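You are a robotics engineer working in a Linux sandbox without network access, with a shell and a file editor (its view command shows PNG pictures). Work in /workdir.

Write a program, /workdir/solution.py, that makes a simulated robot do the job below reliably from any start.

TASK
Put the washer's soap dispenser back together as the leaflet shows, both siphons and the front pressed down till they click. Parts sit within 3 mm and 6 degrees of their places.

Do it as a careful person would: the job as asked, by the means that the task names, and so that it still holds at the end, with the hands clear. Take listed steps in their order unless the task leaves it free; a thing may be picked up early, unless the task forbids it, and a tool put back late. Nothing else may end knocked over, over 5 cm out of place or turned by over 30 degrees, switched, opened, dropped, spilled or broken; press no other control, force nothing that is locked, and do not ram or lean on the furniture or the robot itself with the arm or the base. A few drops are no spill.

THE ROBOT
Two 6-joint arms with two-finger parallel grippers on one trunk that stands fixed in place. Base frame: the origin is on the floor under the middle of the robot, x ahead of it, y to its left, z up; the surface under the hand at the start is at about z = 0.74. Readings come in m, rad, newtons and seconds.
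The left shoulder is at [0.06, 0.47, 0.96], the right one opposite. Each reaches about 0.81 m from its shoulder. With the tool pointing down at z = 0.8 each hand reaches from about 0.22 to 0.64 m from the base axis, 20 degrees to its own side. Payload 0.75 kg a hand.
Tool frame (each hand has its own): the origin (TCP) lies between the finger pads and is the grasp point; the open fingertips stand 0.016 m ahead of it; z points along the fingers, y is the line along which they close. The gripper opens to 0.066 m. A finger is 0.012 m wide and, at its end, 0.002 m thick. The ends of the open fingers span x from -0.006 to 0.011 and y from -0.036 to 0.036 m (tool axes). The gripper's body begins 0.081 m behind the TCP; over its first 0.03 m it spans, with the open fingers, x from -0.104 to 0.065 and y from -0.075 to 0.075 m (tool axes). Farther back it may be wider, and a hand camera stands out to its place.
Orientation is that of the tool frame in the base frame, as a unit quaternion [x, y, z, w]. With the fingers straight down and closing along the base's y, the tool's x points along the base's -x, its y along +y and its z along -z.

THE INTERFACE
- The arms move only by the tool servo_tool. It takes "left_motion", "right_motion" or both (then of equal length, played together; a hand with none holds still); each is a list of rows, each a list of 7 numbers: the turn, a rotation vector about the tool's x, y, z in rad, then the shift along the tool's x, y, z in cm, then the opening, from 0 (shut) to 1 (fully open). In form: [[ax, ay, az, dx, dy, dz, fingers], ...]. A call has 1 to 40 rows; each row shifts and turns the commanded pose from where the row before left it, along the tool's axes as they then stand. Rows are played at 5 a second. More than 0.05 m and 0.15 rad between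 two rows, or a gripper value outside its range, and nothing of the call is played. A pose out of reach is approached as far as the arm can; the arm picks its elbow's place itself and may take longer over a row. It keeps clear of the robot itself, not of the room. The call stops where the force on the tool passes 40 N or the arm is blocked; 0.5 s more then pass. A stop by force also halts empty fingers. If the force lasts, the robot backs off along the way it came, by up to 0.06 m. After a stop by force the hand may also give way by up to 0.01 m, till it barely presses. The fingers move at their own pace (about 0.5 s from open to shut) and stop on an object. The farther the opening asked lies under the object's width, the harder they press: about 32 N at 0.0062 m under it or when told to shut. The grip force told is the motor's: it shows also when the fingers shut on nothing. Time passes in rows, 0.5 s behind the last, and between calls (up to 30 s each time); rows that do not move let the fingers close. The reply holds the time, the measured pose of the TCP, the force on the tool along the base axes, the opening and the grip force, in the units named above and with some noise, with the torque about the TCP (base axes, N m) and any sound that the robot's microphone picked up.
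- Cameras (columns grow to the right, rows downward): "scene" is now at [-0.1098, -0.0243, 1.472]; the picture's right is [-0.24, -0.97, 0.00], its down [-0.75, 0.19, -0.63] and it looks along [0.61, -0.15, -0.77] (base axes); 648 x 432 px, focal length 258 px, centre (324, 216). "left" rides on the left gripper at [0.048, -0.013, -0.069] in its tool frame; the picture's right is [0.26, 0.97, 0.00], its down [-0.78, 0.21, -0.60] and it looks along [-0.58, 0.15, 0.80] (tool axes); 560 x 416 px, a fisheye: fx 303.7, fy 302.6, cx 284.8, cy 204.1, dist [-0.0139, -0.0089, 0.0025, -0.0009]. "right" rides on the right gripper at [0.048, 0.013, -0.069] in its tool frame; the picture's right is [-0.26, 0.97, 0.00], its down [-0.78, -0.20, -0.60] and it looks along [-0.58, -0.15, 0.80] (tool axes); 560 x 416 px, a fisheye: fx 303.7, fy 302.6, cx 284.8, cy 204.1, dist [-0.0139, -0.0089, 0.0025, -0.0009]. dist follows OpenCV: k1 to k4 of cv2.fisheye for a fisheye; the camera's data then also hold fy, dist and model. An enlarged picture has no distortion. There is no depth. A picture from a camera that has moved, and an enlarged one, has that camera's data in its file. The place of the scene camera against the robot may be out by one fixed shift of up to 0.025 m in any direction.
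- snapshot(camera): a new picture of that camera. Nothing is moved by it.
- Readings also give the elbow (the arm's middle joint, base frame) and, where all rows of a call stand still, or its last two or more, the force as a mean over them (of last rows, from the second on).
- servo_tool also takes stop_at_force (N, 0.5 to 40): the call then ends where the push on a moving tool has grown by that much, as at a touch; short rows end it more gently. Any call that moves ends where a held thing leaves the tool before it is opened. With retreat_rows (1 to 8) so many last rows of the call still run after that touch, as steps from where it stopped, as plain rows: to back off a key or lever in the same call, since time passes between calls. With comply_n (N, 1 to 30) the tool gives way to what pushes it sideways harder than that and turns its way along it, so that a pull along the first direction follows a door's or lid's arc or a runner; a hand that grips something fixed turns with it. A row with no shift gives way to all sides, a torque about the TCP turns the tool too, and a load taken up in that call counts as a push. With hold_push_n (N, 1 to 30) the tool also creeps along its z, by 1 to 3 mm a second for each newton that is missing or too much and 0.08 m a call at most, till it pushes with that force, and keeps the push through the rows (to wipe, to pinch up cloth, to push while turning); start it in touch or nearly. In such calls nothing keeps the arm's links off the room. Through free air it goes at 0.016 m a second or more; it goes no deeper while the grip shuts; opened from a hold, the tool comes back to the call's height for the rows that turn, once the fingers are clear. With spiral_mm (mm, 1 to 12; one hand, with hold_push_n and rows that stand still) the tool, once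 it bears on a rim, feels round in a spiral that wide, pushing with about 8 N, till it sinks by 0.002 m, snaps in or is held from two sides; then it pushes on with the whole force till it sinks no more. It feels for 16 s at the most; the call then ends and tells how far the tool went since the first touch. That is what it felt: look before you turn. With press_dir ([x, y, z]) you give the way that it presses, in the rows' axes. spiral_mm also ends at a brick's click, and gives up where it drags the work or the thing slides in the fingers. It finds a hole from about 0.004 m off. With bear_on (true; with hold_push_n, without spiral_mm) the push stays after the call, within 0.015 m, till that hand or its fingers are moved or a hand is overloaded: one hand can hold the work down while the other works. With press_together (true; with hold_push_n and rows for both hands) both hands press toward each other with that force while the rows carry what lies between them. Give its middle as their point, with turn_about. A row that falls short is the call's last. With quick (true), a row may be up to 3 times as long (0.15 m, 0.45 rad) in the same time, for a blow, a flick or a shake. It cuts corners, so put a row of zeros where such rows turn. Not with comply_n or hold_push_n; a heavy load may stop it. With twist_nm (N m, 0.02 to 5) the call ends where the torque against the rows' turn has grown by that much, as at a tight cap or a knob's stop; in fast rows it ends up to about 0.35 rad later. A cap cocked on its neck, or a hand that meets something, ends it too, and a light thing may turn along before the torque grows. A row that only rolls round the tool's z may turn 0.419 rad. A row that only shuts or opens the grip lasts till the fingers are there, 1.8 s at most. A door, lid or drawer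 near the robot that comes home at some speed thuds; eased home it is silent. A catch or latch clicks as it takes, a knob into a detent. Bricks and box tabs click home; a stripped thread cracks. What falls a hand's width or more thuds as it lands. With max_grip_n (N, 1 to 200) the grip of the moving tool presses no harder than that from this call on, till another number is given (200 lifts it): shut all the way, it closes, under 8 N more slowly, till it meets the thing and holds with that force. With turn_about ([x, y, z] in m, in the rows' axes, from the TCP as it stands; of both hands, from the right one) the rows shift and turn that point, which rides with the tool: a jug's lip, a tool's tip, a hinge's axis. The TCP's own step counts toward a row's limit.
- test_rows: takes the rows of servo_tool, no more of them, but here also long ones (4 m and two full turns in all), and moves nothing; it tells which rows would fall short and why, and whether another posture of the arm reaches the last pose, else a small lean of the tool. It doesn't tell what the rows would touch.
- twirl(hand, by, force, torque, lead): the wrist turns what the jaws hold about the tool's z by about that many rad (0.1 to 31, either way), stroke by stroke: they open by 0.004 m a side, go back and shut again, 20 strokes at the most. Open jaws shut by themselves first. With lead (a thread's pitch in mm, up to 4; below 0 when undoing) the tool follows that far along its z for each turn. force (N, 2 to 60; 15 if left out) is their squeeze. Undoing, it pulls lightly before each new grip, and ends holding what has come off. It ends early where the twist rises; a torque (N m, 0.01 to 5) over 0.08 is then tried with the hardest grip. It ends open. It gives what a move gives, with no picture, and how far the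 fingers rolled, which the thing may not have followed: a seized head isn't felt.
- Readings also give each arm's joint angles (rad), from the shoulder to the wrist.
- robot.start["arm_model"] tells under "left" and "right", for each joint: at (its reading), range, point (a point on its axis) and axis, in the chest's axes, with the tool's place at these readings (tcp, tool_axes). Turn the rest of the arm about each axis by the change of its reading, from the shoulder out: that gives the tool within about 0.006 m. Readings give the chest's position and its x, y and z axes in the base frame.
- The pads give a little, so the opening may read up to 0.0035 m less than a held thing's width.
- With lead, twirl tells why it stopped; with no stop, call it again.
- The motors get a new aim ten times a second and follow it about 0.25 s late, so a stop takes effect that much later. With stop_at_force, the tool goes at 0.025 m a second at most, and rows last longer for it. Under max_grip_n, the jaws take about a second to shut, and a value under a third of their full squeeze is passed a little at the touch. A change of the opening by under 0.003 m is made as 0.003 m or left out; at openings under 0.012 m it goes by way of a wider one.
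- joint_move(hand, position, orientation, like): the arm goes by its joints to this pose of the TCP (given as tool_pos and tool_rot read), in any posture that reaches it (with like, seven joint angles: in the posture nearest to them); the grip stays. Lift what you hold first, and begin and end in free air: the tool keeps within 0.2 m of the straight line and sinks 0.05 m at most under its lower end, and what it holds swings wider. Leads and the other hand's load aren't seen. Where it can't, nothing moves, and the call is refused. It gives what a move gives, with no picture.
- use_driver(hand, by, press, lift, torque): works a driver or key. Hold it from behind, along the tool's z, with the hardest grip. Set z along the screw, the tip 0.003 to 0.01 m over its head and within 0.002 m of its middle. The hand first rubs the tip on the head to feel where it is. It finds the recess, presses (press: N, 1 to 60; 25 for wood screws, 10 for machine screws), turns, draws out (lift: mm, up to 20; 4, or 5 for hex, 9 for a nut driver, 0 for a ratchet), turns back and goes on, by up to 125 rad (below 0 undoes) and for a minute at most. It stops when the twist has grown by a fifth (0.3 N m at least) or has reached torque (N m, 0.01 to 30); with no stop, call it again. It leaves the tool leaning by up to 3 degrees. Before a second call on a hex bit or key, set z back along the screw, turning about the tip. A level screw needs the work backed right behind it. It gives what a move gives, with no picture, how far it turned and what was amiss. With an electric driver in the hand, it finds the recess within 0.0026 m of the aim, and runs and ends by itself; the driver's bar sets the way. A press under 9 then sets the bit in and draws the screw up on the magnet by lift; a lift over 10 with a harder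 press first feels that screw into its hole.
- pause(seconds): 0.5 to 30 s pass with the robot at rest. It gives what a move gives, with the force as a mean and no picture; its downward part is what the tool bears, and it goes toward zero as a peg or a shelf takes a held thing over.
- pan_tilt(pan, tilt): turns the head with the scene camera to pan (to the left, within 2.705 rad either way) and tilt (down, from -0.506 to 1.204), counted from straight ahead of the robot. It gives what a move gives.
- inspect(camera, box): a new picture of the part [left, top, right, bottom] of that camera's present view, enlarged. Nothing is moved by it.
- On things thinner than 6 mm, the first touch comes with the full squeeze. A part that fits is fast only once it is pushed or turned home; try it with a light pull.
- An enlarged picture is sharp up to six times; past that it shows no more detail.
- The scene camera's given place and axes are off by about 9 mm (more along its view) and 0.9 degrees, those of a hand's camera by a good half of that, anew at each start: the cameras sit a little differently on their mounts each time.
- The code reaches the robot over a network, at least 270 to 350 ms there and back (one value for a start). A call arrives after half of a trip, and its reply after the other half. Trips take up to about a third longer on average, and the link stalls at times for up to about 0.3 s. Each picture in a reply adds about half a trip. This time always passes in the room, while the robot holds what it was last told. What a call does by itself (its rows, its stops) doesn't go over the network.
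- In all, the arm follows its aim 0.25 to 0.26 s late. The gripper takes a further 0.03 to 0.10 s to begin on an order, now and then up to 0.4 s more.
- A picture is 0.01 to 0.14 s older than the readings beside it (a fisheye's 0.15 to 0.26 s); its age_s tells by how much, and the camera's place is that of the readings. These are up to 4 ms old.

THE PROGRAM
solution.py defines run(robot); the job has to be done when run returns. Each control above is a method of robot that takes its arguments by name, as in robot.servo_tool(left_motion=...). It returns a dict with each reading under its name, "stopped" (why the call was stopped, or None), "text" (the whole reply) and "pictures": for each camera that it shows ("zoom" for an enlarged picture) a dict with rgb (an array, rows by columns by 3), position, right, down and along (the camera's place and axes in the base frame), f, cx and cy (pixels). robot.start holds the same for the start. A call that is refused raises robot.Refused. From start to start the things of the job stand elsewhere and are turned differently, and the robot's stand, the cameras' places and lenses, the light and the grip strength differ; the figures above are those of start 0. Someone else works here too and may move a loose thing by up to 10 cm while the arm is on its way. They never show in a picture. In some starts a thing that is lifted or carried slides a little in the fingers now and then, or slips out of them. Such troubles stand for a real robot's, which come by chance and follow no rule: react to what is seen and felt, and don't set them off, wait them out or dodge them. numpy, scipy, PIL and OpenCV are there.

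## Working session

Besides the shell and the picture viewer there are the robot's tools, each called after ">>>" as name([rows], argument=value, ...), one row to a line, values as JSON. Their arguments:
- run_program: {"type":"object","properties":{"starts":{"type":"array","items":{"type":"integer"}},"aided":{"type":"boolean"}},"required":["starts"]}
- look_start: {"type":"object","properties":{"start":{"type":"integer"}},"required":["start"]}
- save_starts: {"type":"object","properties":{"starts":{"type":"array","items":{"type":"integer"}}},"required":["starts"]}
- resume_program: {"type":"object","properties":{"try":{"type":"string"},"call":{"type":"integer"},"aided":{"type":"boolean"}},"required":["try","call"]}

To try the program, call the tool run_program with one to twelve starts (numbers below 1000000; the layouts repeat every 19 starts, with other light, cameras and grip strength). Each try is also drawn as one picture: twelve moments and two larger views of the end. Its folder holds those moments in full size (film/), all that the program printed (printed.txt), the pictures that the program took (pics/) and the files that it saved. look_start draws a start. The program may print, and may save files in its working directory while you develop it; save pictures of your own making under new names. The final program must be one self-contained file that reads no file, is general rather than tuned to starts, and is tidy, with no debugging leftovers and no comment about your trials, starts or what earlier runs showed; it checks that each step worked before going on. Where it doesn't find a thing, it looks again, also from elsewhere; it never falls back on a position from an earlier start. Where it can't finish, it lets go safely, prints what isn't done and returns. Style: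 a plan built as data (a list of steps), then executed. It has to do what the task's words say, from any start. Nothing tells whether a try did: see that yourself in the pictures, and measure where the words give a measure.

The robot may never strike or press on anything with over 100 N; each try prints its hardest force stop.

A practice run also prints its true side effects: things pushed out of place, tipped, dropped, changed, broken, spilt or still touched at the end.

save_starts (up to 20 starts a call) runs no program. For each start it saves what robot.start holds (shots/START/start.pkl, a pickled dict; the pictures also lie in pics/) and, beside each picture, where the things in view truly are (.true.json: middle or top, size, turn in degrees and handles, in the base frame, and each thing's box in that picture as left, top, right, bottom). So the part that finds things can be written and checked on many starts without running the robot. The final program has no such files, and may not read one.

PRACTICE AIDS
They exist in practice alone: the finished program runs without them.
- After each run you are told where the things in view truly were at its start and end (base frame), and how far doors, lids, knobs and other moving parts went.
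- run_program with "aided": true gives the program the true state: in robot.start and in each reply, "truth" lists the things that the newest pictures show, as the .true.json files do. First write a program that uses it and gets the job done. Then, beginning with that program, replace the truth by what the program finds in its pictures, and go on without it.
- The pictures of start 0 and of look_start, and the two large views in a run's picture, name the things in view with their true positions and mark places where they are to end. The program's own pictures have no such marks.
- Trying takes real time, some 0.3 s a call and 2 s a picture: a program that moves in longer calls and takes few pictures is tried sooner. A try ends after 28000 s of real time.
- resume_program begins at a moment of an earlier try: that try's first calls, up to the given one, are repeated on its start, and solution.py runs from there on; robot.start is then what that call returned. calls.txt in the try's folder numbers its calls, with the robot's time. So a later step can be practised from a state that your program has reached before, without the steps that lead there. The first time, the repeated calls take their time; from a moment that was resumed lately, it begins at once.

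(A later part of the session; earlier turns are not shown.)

```bash
cd /workdir/dev; sed -n 258,515p p7_job.py
```

```text
        self.board = surest(view.find(SHAPES["board"], board @ pose((x, 0, 0)), .03, .02, tip=DEG) for x in (-.06, 0, .06)).T
        for name in PARTS:
            fit = self.upright(view, name, (.4, -.13 if name == "insert" else -.3), .2)
            self.found(name, fit.T) if fit.quality > .5 else self.search(name)
            view.cover(apply(inv(view.camera) @ self.where[name], SHAPES[name].corners), 2)
        self.racks = [(rack, inv(self.board) @ self.where[name]) for name, rack in RACKS.items()]

    def align_head(self, offset):
        """A hand has found a part that far from where the scene camera put it: the same goes for the others."""
        if np.linalg.norm(offset) < 40 * MM:
            self.head.shift, self.board = self.head.shift + offset, nudge(self.board, offset)
            self.where.update({name: nudge(self.where[name], offset) for name in self.loose()})

    def find_near(self, view, name, reach, tip=None, flanked=False):
        """Find a thing in a hand's picture within reach of where it was last seen, unless it shows better farther off.
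        Flanked by the fingers it shows poorly, but cannot be far."""
        shape, guess = SHAPES[name], self.where[name]
        beside = self.others(name), self.riders(name, guess)
        fit = view.find(shape, guess, reach, min(8 * DEG, 4 * reach), min(reach / 2, 12 * MM), tip or min(4 * DEG, 2.6 * reach),
                        *beside, tries=8 if reach > 20 * MM else 4)
        if fit.quality < .55 and not flanked:
            far = view.find(shape, guess, .1, 30 * DEG, 8 * MM, 2 * DEG, *beside)
            fit = far if far.merit > 1.25 * fit.merit else fit
        least = .25 if flanked else .3 if name in ("tray", self.load) else .4
        if fit.quality < least or np.abs(gap(guess, fit.T)[:3]).max() > 1.3 * reach + 10 * MM:
            raise Trouble("the %s is not where it was" % name, name)
        return fit.T

    def see(self, arm, name, reach, tip=None, flanked=False):
        """Take a picture of a thing with a hand's camera and find it there."""
        points = apply(self.where[name], [c + d * reach for c in SHAPES[name].corners for d in (-1, 1)])
        return self.find_near(arm.look(None if name == "tray" else points), name, reach, tip, flanked)

    # ---- moving

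    def over(self, arm, T, height=CLEAR):
        """The pose raised until the fingers and what they hold are at that height or above it."""
        lowest = min(apply(T, TIPS)[2], SHAPES[self.load].bottom(T @ self.held) if self.carries(arm) else np.inf)
        return lifted(T, max(0, height - lowest))

    def rise(self, arm):
        goal = self.over(arm, arm.tool)
        if goal[2, 3] > arm.tool[2, 3] + 5 * MM:
            arm.move(goal, .06)

    def crowding(self, name, shape, T):
        """How many things a shape at that pose comes near to, besides the named one; what it meets counts twice."""
        things = self.others(name) + [(rack, self.board @ at) for rack, at in self.racks]
        return sum(other.meets(shape, inv(at) @ T, margin) for other, at in things for margin in (-2 * MM, 2 * MM))

    def carry(self, T):
        """Bring the part in the hand to above a pose. The front would tumble far if it fell, so it is kept low where it can be."""
        arm, name = self.grip.arm, self.load
        start, end = (self.over(arm, tool, LOW) for tool in (arm.tool, T @ inv(self.held)))
        way = [nudge(start, s * gap(start, end)) @ self.held for s in np.linspace(0, 1, 30)]
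        if name == "front" and abs(gap(start, end)[5]) < 30 * DEG and not any(self.crowding(name, SHAPES[name], at) for at in way):
            arm.move(start, .06)
            arm.move(end, .08)
        else:
            self.rise(arm)
            arm.move(self.over(arm, end))

    def before(self, name, grip, spare):
        """The tool's pose for a grip, drawn back until the fingertips are that far from the thing."""
        depth = (SHAPES[name].corners @ grip.up).max() - apply(grip.hold, TIPS) @ grip.up
        return self.where[name] @ pose(grip.up * (depth + spare)) @ grip.hold

    def vantage(self, name, grip):
        """The tool's pose for a first look at a part, on the way to a grip."""
        return self.over(grip.arm, self.before(name, grip, 42 * MM))

    def take(self, name, grip):
        """Come up to a thing, led by the hand's camera, and shut the fingers on it. Returns its pose in the hand."""
        arm, side = grip.arm, grip.arm.side
        arm.grip(opening(grip.thick))
        with handling(name):
            for _ in range(4):
                arm.settle(self.before(name, grip, 5 * MM), .8 * MM, PADS)
                self.found(name, self.see(arm, name, 10 * MM))
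                up, to_go = self.where[name][:3, :3] @ grip.up, gap(arm.tool, self.where[name] @ grip.hold)[:3]
                if np.linalg.norm(np.cross(to_go, up)) < 1.5 * MM:
                    break
            (arm.skim if grip.play else arm.shift)(up * (to_go @ up))
        self.found(name, self.see(arm, name, 5 * MM + grip.play, flanked=True))
        if np.linalg.norm(gap(arm.tool, self.where[name] @ grip.hold)[:3]) > 6 * MM + grip.play:
            raise Trouble("the %s hand has not got round the %s" % (side, name))
        held = inv(arm.tool) @ self.where[name]
        arm.grip(0)
        if abs(arm.width - grip.thick) > 2.2 * MM + .06 * grip.thick + grip.play:
            raise Trouble("the %s hand has missed the %s" % (side, name), name)
        return held

    def let_go(self, arm, back=0.0):
        """Open a hand, draw it back that far along its fingers and raise it."""
        arm.grip(arm.width + 15 * MM)
        if self.carries(arm):
            self.where[self.load], self.load = arm.tool @ self.held, None
        if back:
            arm.shift(-back * arm.tool[:3, 2], .05)
        self.rise(arm)

    def set_down(self, T):
        """Lower the part in the hand onto whatever is there at that pose, and let go."""
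        arm = self.grip.arm
        arm.settle(lifted(T, 25 * MM) @ inv(self.held), 3 * MM)
        for _ in range(10):
            short = arm.shift([0, 0, -5 * MM])[2]
            if short < -4 * MM:
                break
        arm.shift([0, 0, -short])
        self.let_go(arm, 35 * MM)

    def park(self, arm):
        """Move a hand out of the way, opening it first unless it carries a part."""
        if arm.opening == 0 and not self.carries(arm):
            self.let_go(arm)
        self.rise(arm)
        if np.linalg.norm(gap(arm.tool, PARK[arm.side])[:3]) > .03:
            arm.move(PARK[arm.side])

    def clear_away(self):
        for arm in sorted((self.left, self.right), key=self.carries):
            self.park(arm)

    def get_ready(self):
        """Park the hands and find the fingers in their cameras, if need be against another background."""
        self.clear_away()
        for arm in (self.left, self.right):
            arm.find_fingers()
            for back in (.13, .18):
                if arm.sureness < .72:
                    arm.move(nudge(PARK[arm.side], np.array([-back, 0, -back / 2])))
                    arm.find_fingers()
            if not arm.sureness:
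                raise Trouble("the %s hand's fingers are not seen" % arm.side)
        self.clear_away()

    def recover(self, trouble):
        """Back off after a trouble, and find again what has gone."""
        lost = [trouble.lost]
        if self.load:
            arm, name = self.grip.arm, self.load
            arm.grip(0)
            if arm.clicked and PARTS[name].clicks:
                self.load = None
                self.seated.append(name)
            elif arm.width < 2 * MM:
                self.where[name], self.load, lost = arm.tool @ self.held, None, lost + [name]
        self.clear_away()
        for name in ["tray"] + self.loose():
            if name in lost:
                self.search(name)

    # ---- the tray

    def bring_tray(self, stand=None):
        """Take the tray by its middle wall and set it beside the board."""
        self.stand = stand or self.stand
        heading, distance, ahead = STANDS[self.stand]
        self.clear_away()
        arm, tray = self.right if self.carries(self.left) else self.left, self.where["tray"]
        loose = [(SHAPES[name], self.where[name]) for name in self.loose()]
        edge = max(apply(T, shape.corners)[:, 1].max() for shape, T in loose + [(SHAPES["board"], self.board)])
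        x = np.clip(apply(self.board, (-.1, 0, 0))[0], *ahead)
        spin, goal = (max(.35, x - .022), edge + .16), flat(x, max(.02, edge + distance), TABLE, heading)
        holds = [pose((8 * MM, 3.5 * MM, 0)) @ pinch((43.5 if self.seated else 32) * MM, yaw) for yaw in (0, np.pi)]
        stops = [flat(*spin, TABLE, yaw) for yaw in (yaw_of(tray), heading) if abs(wrap(yaw_of(tray) - heading)) > 5 * DEG] + [goal]
        hold = max(holds, key=lambda hold: min(.5, *(arm.room(T @ hold) for T in [tray] + stops)) - .05 * abs(wrap(yaw_of(goal @ hold @ DOWN) + .8)))
        arm.move(self.over(arm, tray @ hold))
        self.found("tray", arm.level(self.see(arm, "tray", 45 * MM), yaw_of(tray)))
        offset = (self.where["tray"] - tray)[:3, 3]
        hold = inv(self.take("tray", Grip(arm, hold, UP, 3 * MM)))
        with handling("tray"):
            for T in [self.where["tray"]] + [nudge(T, np.array([0, offset[1], self.where["tray"][2, 3] - TABLE])) for T in stops]:
                arm.move(lifted(T @ hold, 8 * MM), .1)
                self.found("tray", T)
            arm.move(lifted(T @ hold, -MM), .03)
        self.clear_away()
        self.search("tray")
        miss = gap(nudge(self.where["tray"], offset), T)
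        if np.hypot(*miss[:2]) > .04 or abs(miss[5]) > 12 * DEG:
            raise Trouble("the tray has not come along")

    # ---- choosing a grip

    def room(self, arm, T):
        return min(arm.room(lifted(T, dz)) for dz in (0, CLEAR - TABLE))

    def seat_for(self, name, arm, hold):
        """The way round in its seat (tray's frame) that leaves the arm most room with that hold, and that room."""
        seats = [PARTS[name].seat @ flat(0, 0, 0, turn) for turn in PARTS[name].turns]
        return max(((self.room(arm, self.where["tray"] @ seat @ hold), seat) for seat in seats), key=lambda option: option[0])

    def tab_grips(self, name, arm):
        """The grips on a part's tab with which the arm reaches its seat, each with its worth."""
        part = PARTS[name]
        for yaw, lean in itertools.product((0, np.pi), np.arange(-35, 11, 5) * DEG):
            hold = part.tab @ pinch(part.tips, yaw, lean)
            room = self.seat_for(name, arm, hold)[0]
            if room > 0:
                yield min(room, .3) - .2 * abs(lean - part.lean) - 2 * (lean - part.lean) ** 2, Grip(arm, hold, UP, part.thick, True)

    def other_grips(self, name, arm):
        """The grips from above on a toppled part, with the fingertips no lower than just on the table."""
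        shape, T = SHAPES[name], self.where[name]
        for (spot, thick), roll, flip in itertools.product(PARTS[name].spots, np.arange(0, 360, 12) * DEG, (0, np.pi)):
            tool = T @ spot @ pose(turn=(0, roll, 0)) @ flat(0, 0, 0, flip) @ pose(-PADS)
            if tool[2, 2] < -.7:
                hand = gripper(opening(thick))
                sunk = max(0, shape.bottom(T) - 1.5 * MM - hand.bottom(tool))
                hold = inv(T) @ lifted(tool, sunk)
                if sunk < 6.5 * MM and not any(shape.meets(gripper(width), hold, MM) for width in (opening(thick), thick + 7 * MM)):
                    tight = thick + GAPE - opening(thick)
                    yield -1 - tool[2, 2] - 40 * sunk - 4 * thick - 20 * tight, Grip(arm, hold, -hold[:3, 2], thick)

    def front_grips(self, arm):
        """The grips on a toppled front: by a hook, or askew round a long edge, which the fingers lever up as they shut."""
        for y, lean, flip in itertools.product((-43.1 * MM, 43.1 * MM), np.arange(0, 41, 10) * DEG, (0, np.pi)):
            hold = pose((-5 * MM, y, 45 * MM), (0, -np.pi / 2, 0)) @ pinch(MM, flip, lean * np.cos(flip))
            yield .5 * lean, Grip(arm, hold, np.array([-1., 0, 0]), 26.4 * MM)
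        upper = np.array([np.sign(self.where["front"][2, 0]), 0, 0])
        for end, y, skew, flip in itertools.product((1, -1), (-25, 0, 25), np.arange(0, 51, 10) * DEG, (0, np.pi)):
            edge = pose((np.array([4, y, 40 + 40 * end]) - 9 * upper) * MM) @ aligned([UP, (0, 1, 0)], [end * UP, upper])
            for depth, spare in np.array([(14, 7), (14, 0), (12, 0), (10, 0)]) * MM:
                hold = edge @ pose(turn=(-skew, 0, 0)) @ pose((0, 24 * MM - spare, 0)) @ pinch(-depth, flip)
                worth = .25 * end - .3 * skew - .002 * abs(y) + 40 * depth + 20 * spare - .8
                yield worth, Grip(arm, hold, unit(end * UP - hold[:3, 2]), 30 * MM, play=10 * MM)

    def reachable(self, name, grips):
        """Those of the grips that can be had where the part lies, marked down near other things and where they have failed."""
        shape, T = SHAPES[name], self.where[name]
        for worth, grip in grips:
            tool, hand = T @ grip.hold, gripper(opening(grip.thick))
            if tool[2, 2] < -.6 and hand.bottom(tool) > shape.bottom(T) - (3.5 if grip.play else 2) * MM:
                room = min(self.room(grip.arm, tool), grip.arm.room(self.vantage(name, grip)))
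                if room > 0:
                    failed = sum(np.linalg.norm(gap(tool, other) / np.repeat([20 * MM, 15 * DEG], 3)) < 1 for other in self.failed)
                    yield worth + min(room, .3) - .4 * self.crowding(name, hand, tool) - .3 * failed - .3 * (grip.arm is self.left), grip

    def meeting(self, name, first):
        """The pose in which to hold out a part taken with the first grip, and the other hand's grip on its tab."""
        giver, taker, options = first.arm, self.other_arm(first.arm), []
        for worth, second in self.tab_grips(name, taker):
            if not gripper(first.thick).meets(gripper(opening(second.thick)), inv(first.hold) @ second.hold, 4 * MM):
                a, b = first.hold[:3, 2], second.hold[:3, 2]
                facing = aligned([unit(a - b), unit(a + b)], [(0, 1 if giver is self.right else -1, 0), -UP]) @ pose(-first.hold[:3, 3])
                for turn in itertools.product((0, .3, -.3), (0, .4, -.4), (0,)):
                    T = pose(MEETING, turn) @ facing
                    room = min(giver.room(T @ first.hold), taker.room(T @ second.hold))
                    if room > .1:
                        options.append((worth + min(room, .5) - .1 * np.abs(turn).sum(), (T, second)))
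        return best(options)

    def choose(self, name):
        """The best grip on a part: by its tab, or else one to stand it up by or that leaves the tab free for the other hand."""
        arms = (self.right,) if name == "front" else (self.right, self.left)
        options = list(self.reachable(name, [option for arm in arms for option in self.tab_grips(name, arm)]))
        if tilt_of(self.where[name]) > TOPPLED and name == "front":
```

```bash
cd /workdir/dev; cat p1_geom.py p4_chain.py p5_arm.py p6_things.py
```

```text
import collections
import contextlib
import functools
import itertools

import cv2
import numpy as np
from scipy.spatial.transform import Rotation

MM = 1e-3
DEG = np.pi / 180
DOWN = np.diag([-1., 1, -1, 1])     # the tool with its fingers straight down


# ---------------------------------------------------------------- poses (4 x 4)

def pose(xyz=(0, 0, 0), turn=(0, 0, 0)):
    out = np.eye(4)
    out[:3, :3] = Rotation.from_rotvec(turn).as_matrix()
    out[:3, 3] = xyz
    return out


def flat(x, y, z, yaw):
    return pose((x, y, z), (0, 0, yaw))


def inv(T):
    out = np.eye(4)
    out[:3, :3] = T[:3, :3].T
    out[:3, 3] = -T[:3, :3].T @ T[:3, 3]
    return out


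def apply(T, points):
    return np.asarray(points, float) @ T[:3, :3].T + T[:3, 3]


def rotvec(R):
    return Rotation.from_matrix(R[:3, :3]).as_rotvec()


def gap(A, B):
    """Shift and turn that take pose A to pose B, along the axes they are given in."""
    return np.r_[B[:3, 3] - A[:3, 3], rotvec(B[:3, :3] @ A[:3, :3].T)]


def nudge(T, d):
    """Pose T shifted by d[:3] and turned about its own origin by d[3:]."""
    turn = Rotation.from_rotvec(d[3:] if len(d) > 3 else (0, 0, 0)) * Rotation.from_matrix(T[:3, :3])
    return pose(T[:3, 3] + d[:3], turn.as_rotvec())


def lifted(T, dz):
    return nudge(T, np.array([0, 0, dz]))


def aligned(old, new):
    """The turn that takes the directions old to the directions new."""
    return pose(turn=Rotation.align_vectors(new, old)[0].as_rotvec())


def yaw_of(T):
    return np.arctan2(T[1, 0] - T[0, 1], T[0, 0] + T[1, 1])


def tilt_of(T):
    return np.arccos(np.clip(T[2, 2], -1, 1))


def wrap(angle):
    return (angle + np.pi) % (2 * np.pi) - np.pi


def unit(v):
    return v / (np.linalg.norm(v, axis=-1, keepdims=True) + 1e-12)


# ---------------------------------------------------------------- arm kinematics

class Chain:
    """Forward and inverse kinematics of one arm, over the six joints that move."""

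    def __init__(self, model, chest):
        self.used = [i for i, (low, high) in enumerate(model["range"]) if high > low]
        self.zero, self.limits, points, axes = (np.array(model[k])[self.used] for k in ("at", "range", "point", "axis"))
        self.points, self.axes = apply(chest, points), unit(axes @ chest[:3, :3].T)
        self.tool = chest @ pose(model["tcp"], Rotation.from_matrix(np.transpose(model["tool_axes"])).as_rotvec())
        self.shoulder = self.points[1]

    def forward(self, q):
        """The tool's pose and its Jacobian (shift of the TCP, then turn)."""
        turns = Rotation.from_rotvec(self.axes * (q - self.zero)[:, None]).as_matrix()
        R, shift, points, axes = np.eye(3), np.zeros(3), [], []
        for turn, point, axis in zip(turns, self.points, self.axes):
            points.append(R @ point + shift)
            axes.append(R @ axis)
            R = R @ turn
            shift = points[-1] - R @ point
        T = np.eye(4)
        T[:3, :3], T[:3, 3] = R @ self.tool[:3, :3], R @ self.tool[:3, 3] + shift
        return T, np.vstack([np.cross(axes, T[:3, 3] - points).T, np.transpose(axes)])

    def inverse(self, T, q):
        """The joint angles near q that reach T, or None."""
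        for _ in range(40):
            now, J = self.forward(q)
            miss = gap(now, T)
            if np.abs(miss).max() < 1e-5:
                return q
            step = J.T @ np.linalg.solve(J @ J.T + 1e-6 * np.eye(6), miss)
            q = q + step * min(1, .3 / np.abs(step).max())
        return None


# ---------------------------------------------------------------- cameras and arms

TIPS = np.array([3.5, 0, 16]) * MM      # the middle between the fingertips, in the tool's frame
PADS = np.array([3.5, 0, 9]) * MM


class Trouble(Exception):
    """A step did not work; lost names the thing that has to be looked for."""

    def __init__(self, text, lost=None):
        super().__init__(text)
        self.lost = lost


@contextlib.contextmanager
def handling(name):
    """After any trouble in here, the thing may have moved and has to be looked for."""
    try:
        yield
    except Trouble as trouble:
        raise Trouble(str(trouble), name)


def eased(length, turn, speed):
    """How much of a move (m, rad) is done after each row, for a soft start and stop."""
    t = np.linspace(0, 1, int(7.5 * max(length, turn / 4) / speed) + 3)[1:]
    return t * t * (3 - 2 * t)


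def enlarge(robot, name, camera, points, widest=np.inf):
    """An enlarged picture of the points from the camera at that pose, at most widest (rad) to each side."""
    lens, seen = robot.start["pictures"][name], apply(inv(camera), points)
    size = np.array(lens["rgb"].shape[1::-1])
    if lens.get("model") == "fisheye":
        off_axis = unit(seen[:, :2]) * np.arctan2(np.hypot(*seen[:, :2].T), seen[:, 2])[:, None]
        aspect = np.ones(2)
    else:
        off_axis, aspect = seen[:, :2] / seen[:, 2:], size / size[1]
    pixels = np.clip(lens["f"] * off_axis + [lens["cx"], lens["cy"]], 0, size)
    half = np.clip((np.ptp(pixels, axis=0) / 2 / aspect).max(), size[1] / 12, min(widest * lens["f"], size[1] / 2)) * aspect
    middle = np.clip((pixels.min(0) + pixels.max(0)) / 2, half, size - half)
    return robot.inspect(camera=name, box=np.r_[middle - half, middle + half].astype(int).tolist())["pictures"]["zoom"]


def straighten(picture):
    """A whole fisheye picture, redrawn without its distortion."""
    f, cx, cy = 340, 430, 340
    x, y = np.meshgrid((np.arange(2 * cx) + .5 - cx) / f, (np.arange(2 * cy) + .5 - cy) / f)
    angle = np.arctan(np.hypot(x, y))
    scale = angle * np.polyval([*picture["dist"][::-1], 1], angle ** 2) / np.hypot(x, y)
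    u, v = picture["cx"] - .5 + picture["f"] * scale * x, picture["cy"] - .5 + picture["fy"] * scale * y
    rgb = cv2.remap(picture["rgb"], u.astype(np.float32), v.astype(np.float32), cv2.INTER_CUBIC, borderMode=cv2.BORDER_REPLICATE)
    inside = (u > 0) & (v > 0) & (u < picture["rgb"].shape[1] - 1) & (v < picture["rgb"].shape[0] - 1)
    return {**picture, "rgb": np.maximum(rgb, 1) * inside[..., None], "f": f, "cx": cx, "cy": cy}


class Head:
    """The scene camera, turned to the table."""

    def __init__(self, robot):
        self.robot, self.shift = robot, np.zeros(3)
        robot.pan_tilt(pan=-.1, tilt=.95)
        self.camera = camera_pose(robot.snapshot(camera="scene")["pictures"]["scene"])

    def look(self, points):
        view = View(enlarge(self.robot, "scene", nudge(self.camera, self.shift), points))
        view.camera = nudge(view.camera, self.shift)
        return view


class Arm:
    """Moves one soft arm to true poses, and looks through its hand's camera."""

    BAND = np.array([2.5, 9.5, 7, 1.6, 1.2, 4.2]) * 1e-3        # rad that a joint stays behind, by its friction
    STIFFNESS = np.array([43, 265, 227, 10, 37, 10.])           # N m / rad
    FULL_WIDTH = 0.066
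    LEAST_BEND = 0.34                                           # rad at the elbow and the wrist
    MOST_BIAS = 11 * DEG                                        # between the true and the read turn of the hand
    BODY = np.array(list(itertools.product((-104, 65), (-75, 75), (-111, -81)))) * MM       # the gripper's, in the tool's frame

    def __init__(self, robot, side):
        start = robot.start
        self.robot, self.side = robot, side
        self.chain = Chain(start["arm_model"][side], pose(start["chest position"], rotvec(np.transpose(start["chest axes"]))))
        self.clicked = False
        self._note(start)
        self._forget_lead()
        self.opening = min(1., self.width / self.FULL_WIDTH)
        self.bias = np.zeros(6)
        self.sureness = 0.
        self.eye = self.mount = inv(self.read) @ camera_pose(start["pictures"][side])

    @property
    def tool(self):
        """The true pose of the tool, as far as it is known."""
        return nudge(self.read, self.bias)

    @property
    def goal_pose(self):
        """The true pose that the tool was last sent to."""
        return nudge(self.chain.forward(self.goal)[0], self.bias)

    def _note(self, reply):
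        self.width, self.force = reply[self.side + "_width"], np.array(reply[self.side + "_contact_force"])
        self.q = np.array(reply[self.side + "_joint angles"])[self.chain.used]
        self._refine(pose(reply[self.side + "_tool_pos"], Rotation.from_quat(reply[self.side + "_tool_rot"]).as_rotvec()))

    def _refine(self, read):
        """Correct the joint angles by the finer reading of the tool's pose."""
        T, J = self.chain.forward(self.q)
        weighted = J.T * np.repeat([10, .25], 3)
        self.q = self.q + np.linalg.solve(weighted @ J + np.eye(6), weighted @ gap(T, read))
        self.read = self.chain.forward(self.q)[0]

    def _forget_lead(self):
        self.aim, self.goal, self.sag, self.way = self.read, self.q, np.zeros(6), np.zeros(6)

    def joints(self, T, near):
        """The joint angles near the given ones for a true pose, or None where it is out of reach."""
        q = self.chain.inverse(nudge(T, -self.bias), near)
        return q if q is not None and self._margin(q) > 0 else None

    def _margin(self, q):
        low, high = self.chain.limits.T
        return min(min(q[2], q[4]) - self.LEAST_BEND, 2 * min((q - low).min(), (high - q).min()) - .06)

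    def posture(self, T):
        """The usual joint angles for a true pose, or None."""
        bearing = np.arctan2(*(T[:3, 3] - self.chain.shoulder)[1::-1])
        q = self.chain.inverse(nudge(T, -self.bias), np.array([bearing, .2, 1.4, 0, 1.5, wrap(bearing - yaw_of(T @ DOWN))]))
        return None if q is None or self._cramped(T) else wrap(q)

    def _cramped(self, T):
        """Whether the hand would meet the robot's trunk or the stand under it."""
        x, _, z = apply(T, self.BODY).T
        return T[0, 3] < .215 or (x < np.where(z < .86, .19, .12)).any()

    def room(self, T):
        """How far (rad) the joints stay from their limits at a true pose; below 0 where it is out of reach."""
        q = self.posture(T)
        return -1 if q is None else self._margin(q)

    def path(self, goal, speed=.12, q=None):
        """Joint angles row by row along an eased straight line, turning whichever way the wrist allows; or None."""
        first = self.q if q is None else q
        start = nudge(self.chain.forward(first)[0], self.bias)
        swing, shift = yaw_of(goal @ inv(start)), goal[:3, 3] - start[:3, 3]
        for yaw in (swing, swing - 2 * np.pi * np.sign(swing)):
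            lean = rotvec(flat(0, 0, 0, -yaw) @ goal @ inv(start))
            rows = [first]
            for s in eased(np.linalg.norm(shift), abs(yaw) + np.linalg.norm(lean), speed):
                T = nudge(nudge(start, np.r_[s * shift, s * lean]), np.r_[0, 0, 0, 0, 0, s * yaw])
                rows.append(self.joints(T, rows[-1]))
                if rows[-1] is None:
                    break
            else:
                return rows
        return None

    def sweep(self, goal, speed):
        """Joint angles row by row, all joints turning evenly, but with the tool never below the straight line; or None."""
        if self.room(goal) < 0:
            return None
        rows, turn, shift = [self.q], self.posture(goal) - self.q, gap(self.tool, goal)[:3]
        for s in eased(np.linalg.norm(shift), np.linalg.norm(turn), speed):
            T = self.chain.forward(self.q + s * turn)[0]
            q = self.chain.inverse(lifted(T, max(0, self.read[2, 3] + s * shift[2] - T[2, 3])), self.q + s * turn)
            if q is None:
                return None
            rows.append(q)
        return rows

    def _play(self, poses):
        """Command the tool through the poses, one a row or more, and let it come to rest."""
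        rows = []
        for goal in poses:
            d = gap(self.aim, goal)
            parts = int(max(np.linalg.norm(d[:3]) / .045, np.linalg.norm(d[3:]) / .14)) + 1
            for _ in range(parts):
                shift, turn = d.reshape(2, 3) @ self.aim[:3, :3] / parts
                rows.append([*turn, *(100 * shift), self.opening])
                self.aim = nudge(self.aim, d / parts)
        rows += [[0] * 6 + [self.opening]] * 2
        for at in range(0, len(rows), 40):
            reply = self.robot.servo_tool(**{self.side + "_motion": np.array(rows[at:at + 40]).tolist()})
            self._note(reply)
            self.clicked |= any(sound in reply["text"].lower() for sound in ("click", "snap"))
            if reply["stopped"]:
                self._forget_lead()
                raise Trouble("the %s hand was stopped: %s" % (self.side, reply["stopped"]))
            if "out of reach" in reply["text"]:
                self.aim, self.goal = self._led(self.q), self.q
                raise Trouble("the %s hand has fallen short" % self.side)

    def _route(self, goal, speed, q=None):
        rows = self.path(goal, speed, q)
        if rows is None:
            raise Trouble("the %s hand cannot reach there" % self.side)
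        return rows

    def _led(self, q):
        """The command that leads each joint by its sag and its friction; the shoulder's grows with the reach."""
        reach = np.hypot(*(self.chain.forward(q)[0][:3, 3] - self.chain.shoulder)[:2])
        return self.chain.forward(q + self.sag + self.way * self.BAND * [1, reach / .38, 1, 1, 1, 1])[0]

    def _follow(self, *legs):
        """Go through lists of joint angles."""
        poses = []
        for rows in legs:
            for before, q in zip(rows, rows[1:]):
                self.way = np.where(np.abs(q - before) * (len(rows) - 1) > .2 * self.BAND, np.sign(q - before), self.way)
                poses.append(self._led(q))
        self.goal = legs[-1][-1]
        self._play(poses)

    def move(self, goal, speed=.12):
        """Go to a true pose, in a straight line if the joints allow."""
        self._follow(self.path(goal, speed) or self.sweep(goal, speed) or self._route(goal, speed))

    def settle(self, goal, within=MM, point=(0, 0, 0)):
        """Come down to a pose, each joint always from the same side so that its friction repeats, and correct
        until the point (tool frame) is that near the vertical through its goal."""
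        sag, high = self.sag, False
        for attempt in range(5):
            there = self._route(lifted(goal, 10 * MM), .12)
            down = self._route(goal, .03, there[-1])
            back = down[0] - np.where(down[-1] - down[0] < -.2 * self.BAND, -1, 1) * (self.BAND / 2 + 3e-3)
            self._follow(there, [down[0], back, back], [back, down[0]], down)
            miss, turn = apply(goal, point) - apply(self.tool, point), np.linalg.norm(gap(self.tool, goal)[3:])
            if miss[2] < (-5 if high else -12) * MM:
                self.sag = sag
                raise Trouble("something is under the %s hand" % self.side)
            high = miss[2] < -5 * MM
            learnt = (self.goal - self.q) * np.clip(np.linalg.norm(miss) / (3 * MM) + turn / DEG, .4, 1)
            self.sag, self.goal = self.sag + learnt, self.goal - learnt
            if np.hypot(*miss[:2]) < within * (1 + attempt / 8) and abs(miss[2]) < max(1.5 * MM, within) and turn < .5 * DEG + 4 * within:
                return

    def shift(self, by, speed=.02):
        """Go on from the last goal without turning. Returns how far the hand stays short of the new one."""
        goal = nudge(self.goal_pose, np.asarray(by))
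        self._follow(self._route(goal, speed, self.goal))
        return goal[:3, 3] - self.tool[:3, 3]

    def skim(self, by):
        """Go on in short steps, giving way upward to what the fingers come down on."""
        steps = int(np.linalg.norm(by) / (7 * MM)) + 1
        for _ in range(steps):
            short = self.shift(by / steps)[2]
            if short < -2 * MM:
                self.shift([0, 0, -short])

    def _bear(self, newtons, q, trim=0):
        """Lead the joints from the angles q by the torques that push the pads straight down with that force."""
        T, J = self.chain.forward(q)
        give = newtons * J.T @ np.r_[0, 0, -1, np.cross(T[:3, :3] @ PADS, [0, 0, -1])] / self.STIFFNESS
        self.way, self.goal = np.clip(give / self.BAND, -1, 1), q
        d = gap(self.aim, self._led(q + give + trim))
        count = int(np.linalg.norm(d[:3]) / (3 * MM)) + 1
        self._play([nudge(self.aim, d * (k + 1) / count) for k in range(count)])

    def press(self, most, deepest):
        """Push down harder and harder, keeping the hand from turning, until it clicks, the force is most (N)
        or the hand has sunk by deepest (m); then let up."""
        start, q, trim = self.read, self.q, np.zeros(6)
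        for newtons in np.arange(4, most + 1, 2):
            last = self.clicked
            self._bear(newtons, q, trim)
            sunk = start[2, 3] - self.read[2, 3]
            q = q + np.linalg.solve(self.chain.forward(q)[1], gap(self.chain.forward(q)[0], lifted(start, -sunk)))
            trim[3:] += .8 * (q - self.q)[3:]
            if last or sunk > deepest or self.force[2] > 35:
                break
        self._bear(0, self.q)

    def grip(self, width):
        self.opening = min(1., width / self.FULL_WIDTH)
        self._play([self.aim] * 2)

    def look(self, points=None):
        """A picture of the points, or of all that the camera sees, with the fingers marked as hidden."""
        if points is None:
            view = View(straighten(self.robot.snapshot(camera=self.side)["pictures"][self.side]))
        else:
            view = View(enlarge(self.robot, self.side, self.tool @ self.eye, points, .6))
        self._refine(view.camera @ inv(self.mount))
        view.camera = self.tool @ self.eye
        for hull in Fingers(self.width).hulls(1.2 * MM):
            view.cover(apply(inv(self.eye), hull))
        return view

    def level(self, tray, yaw=None):
        """Learn how the hand truly leans from the tray's seen pose, and from its yaw if that is known. Returns the pose put right."""
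        before, turn = self.tool, rotvec(flat(0, 0, 0, yaw_of(tray) if yaw is None else yaw) @ inv(tray))
        if np.linalg.norm(self.bias[3:] + turn) > self.MOST_BIAS:
            raise Trouble("the tray does not stand as it did", "tray")
        self.bias = self.bias + np.r_[0, 0, 0, turn]
        return self.tool @ inv(before) @ tray

    def find_fingers(self):
        """Measure where the camera sits against the fingertips."""
        fingers = Fingers(self.width)
        tips = np.vstack([fingers.ring(side, z, 22 * MM) for side in (1, -1) for z in (16 * MM, 0)])
        view = View(enlarge(self.robot, self.side, self.eye, tips, .62))
        guesses = [inv(self.eye) @ pose((0, 0, z)) for z in np.arange(-16, 17, 4) * MM]
        fits = [view.fit(fingers, T, spread(5 * MM, .3 * DEG), blurs=(4, 3, 2, 1.2)) for T in view.search(fingers, guesses, 22 * MM, keep=12)]
        best = surest(fits)
        if best.quality > max(.55, self.sureness):
            self.eye, self.sureness = inv(best.T), best.quality


# ---------------------------------------------------------------- the dispenser (sizes in mm, z = 0 at each thing's foot)

def walls(a, b, thick, z0, z1, radius):
    """Four walls round a rectangle with half sides a and b."""
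    return [(-a, a, b - thick, b, z0, z1, radius), (-a, a, -b, thick - b, z0, z1, radius),
            (-a, thick - a, thick - b, b - thick, z0, z1, radius), (a - thick, a, thick - b, b - thick, z0, z1, radius)]


def siphon(colour, half_length):
    return Shape(colour, [(-half_length, half_length, -24, 24, 34.7, 37, .4), (-13.8, 13.8, -3, 3, 37, 56, .9)],
                 [(0, 0, 7, 0, 34.7)], step=1.5)


SHAPES = {
    "tray": Shape("white", [(-125, 125, -60, 60, 0, 4.2, .4), *walls(125, 60, 3, 4.2, 50, .4), (-122, 122, 2, 5, 4.2, 50, .4),
                            (-31.5, -28.5, 5, 57, 4.2, 50, .4), (38.5, 41.5, 5, 57, 4.2, 50, .4),
                            (-125, 111, 60, 64, 40.5, 43.7, .4), (-125, 111, -64, -60, 40.5, 43.7, .4),
                            *[(x, x + 3, y, y + 3.6, 4.2, 46, .2) for x in (-24.9, -18.1) for y in (-57, -1.6)]],
                  [(5, 31, 3.65, 4.2, 36.3), (78, 31, 3.65, 4.2, 36.3)], step=3),
    "board": Shape("grey", [(-180, 180, -90, 90, 0, 6, .5)], step=4),
    "insert": Shape("yellow", [(-43.5, 43.5, -24.5, 24.5, 0, 30, 3), *walls(43.5, 24.5, 2.7, 30, 37, 0), *walls(43.5, 24.5, 2.7, 37, 40, .9),
                               (-3, 3, -21.8, 21.8, 30.5, 40, .8), (-3, 3, -12.8, 12.8, 40, 64, .9)], step=1.5, corner=6.5, draft=1.7),
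    "bleach siphon": siphon("green", 24),
    "softener siphon": siphon("blue", 31),
    "divider": Shape("blue", [(-1.6, 1.6, -26.5, 26.5, 0, 2.5, .5), (-1.6, 1.6, -29, 29, 2.5, 44.4, .5), (-3, 3, -13.8, 13.8, 44.4, 64, .9)], step=1.5),
    "front": Shape("white", [(-5, 13, -80, 80, 0, 80, 3.2), *[(-13, -5, y - 13.2, y + 13.2, 50.5, 53.7, .4) for y in (-43.1, 43.1)],
                            *[(-13, -10.4, y - 13.2, y + 13.2, 27.6, 50.5, .4) for y in (-43.1, 43.1)]], step=4, least=6),
}
BAR = Shape("grey", [(13.6, 13.9, -44, 44, 9, 31.5, .1)])       # printed on the front's face

# What a part stands on or in on the board.
PEG = Shape("grey", [(-3.5, 3.5, -3.5, 3.5, 0, 18, .1)])
RACKS = {"bleach siphon": PEG, "softener siphon": PEG, "divider": Shape("grey", [(-5.5, 5.5, -20, 20, 0, 12, .1)]),
         "front": Shape("grey", [(-9, 17, -24, 24, 0, 14, .1)], step=4)}
```

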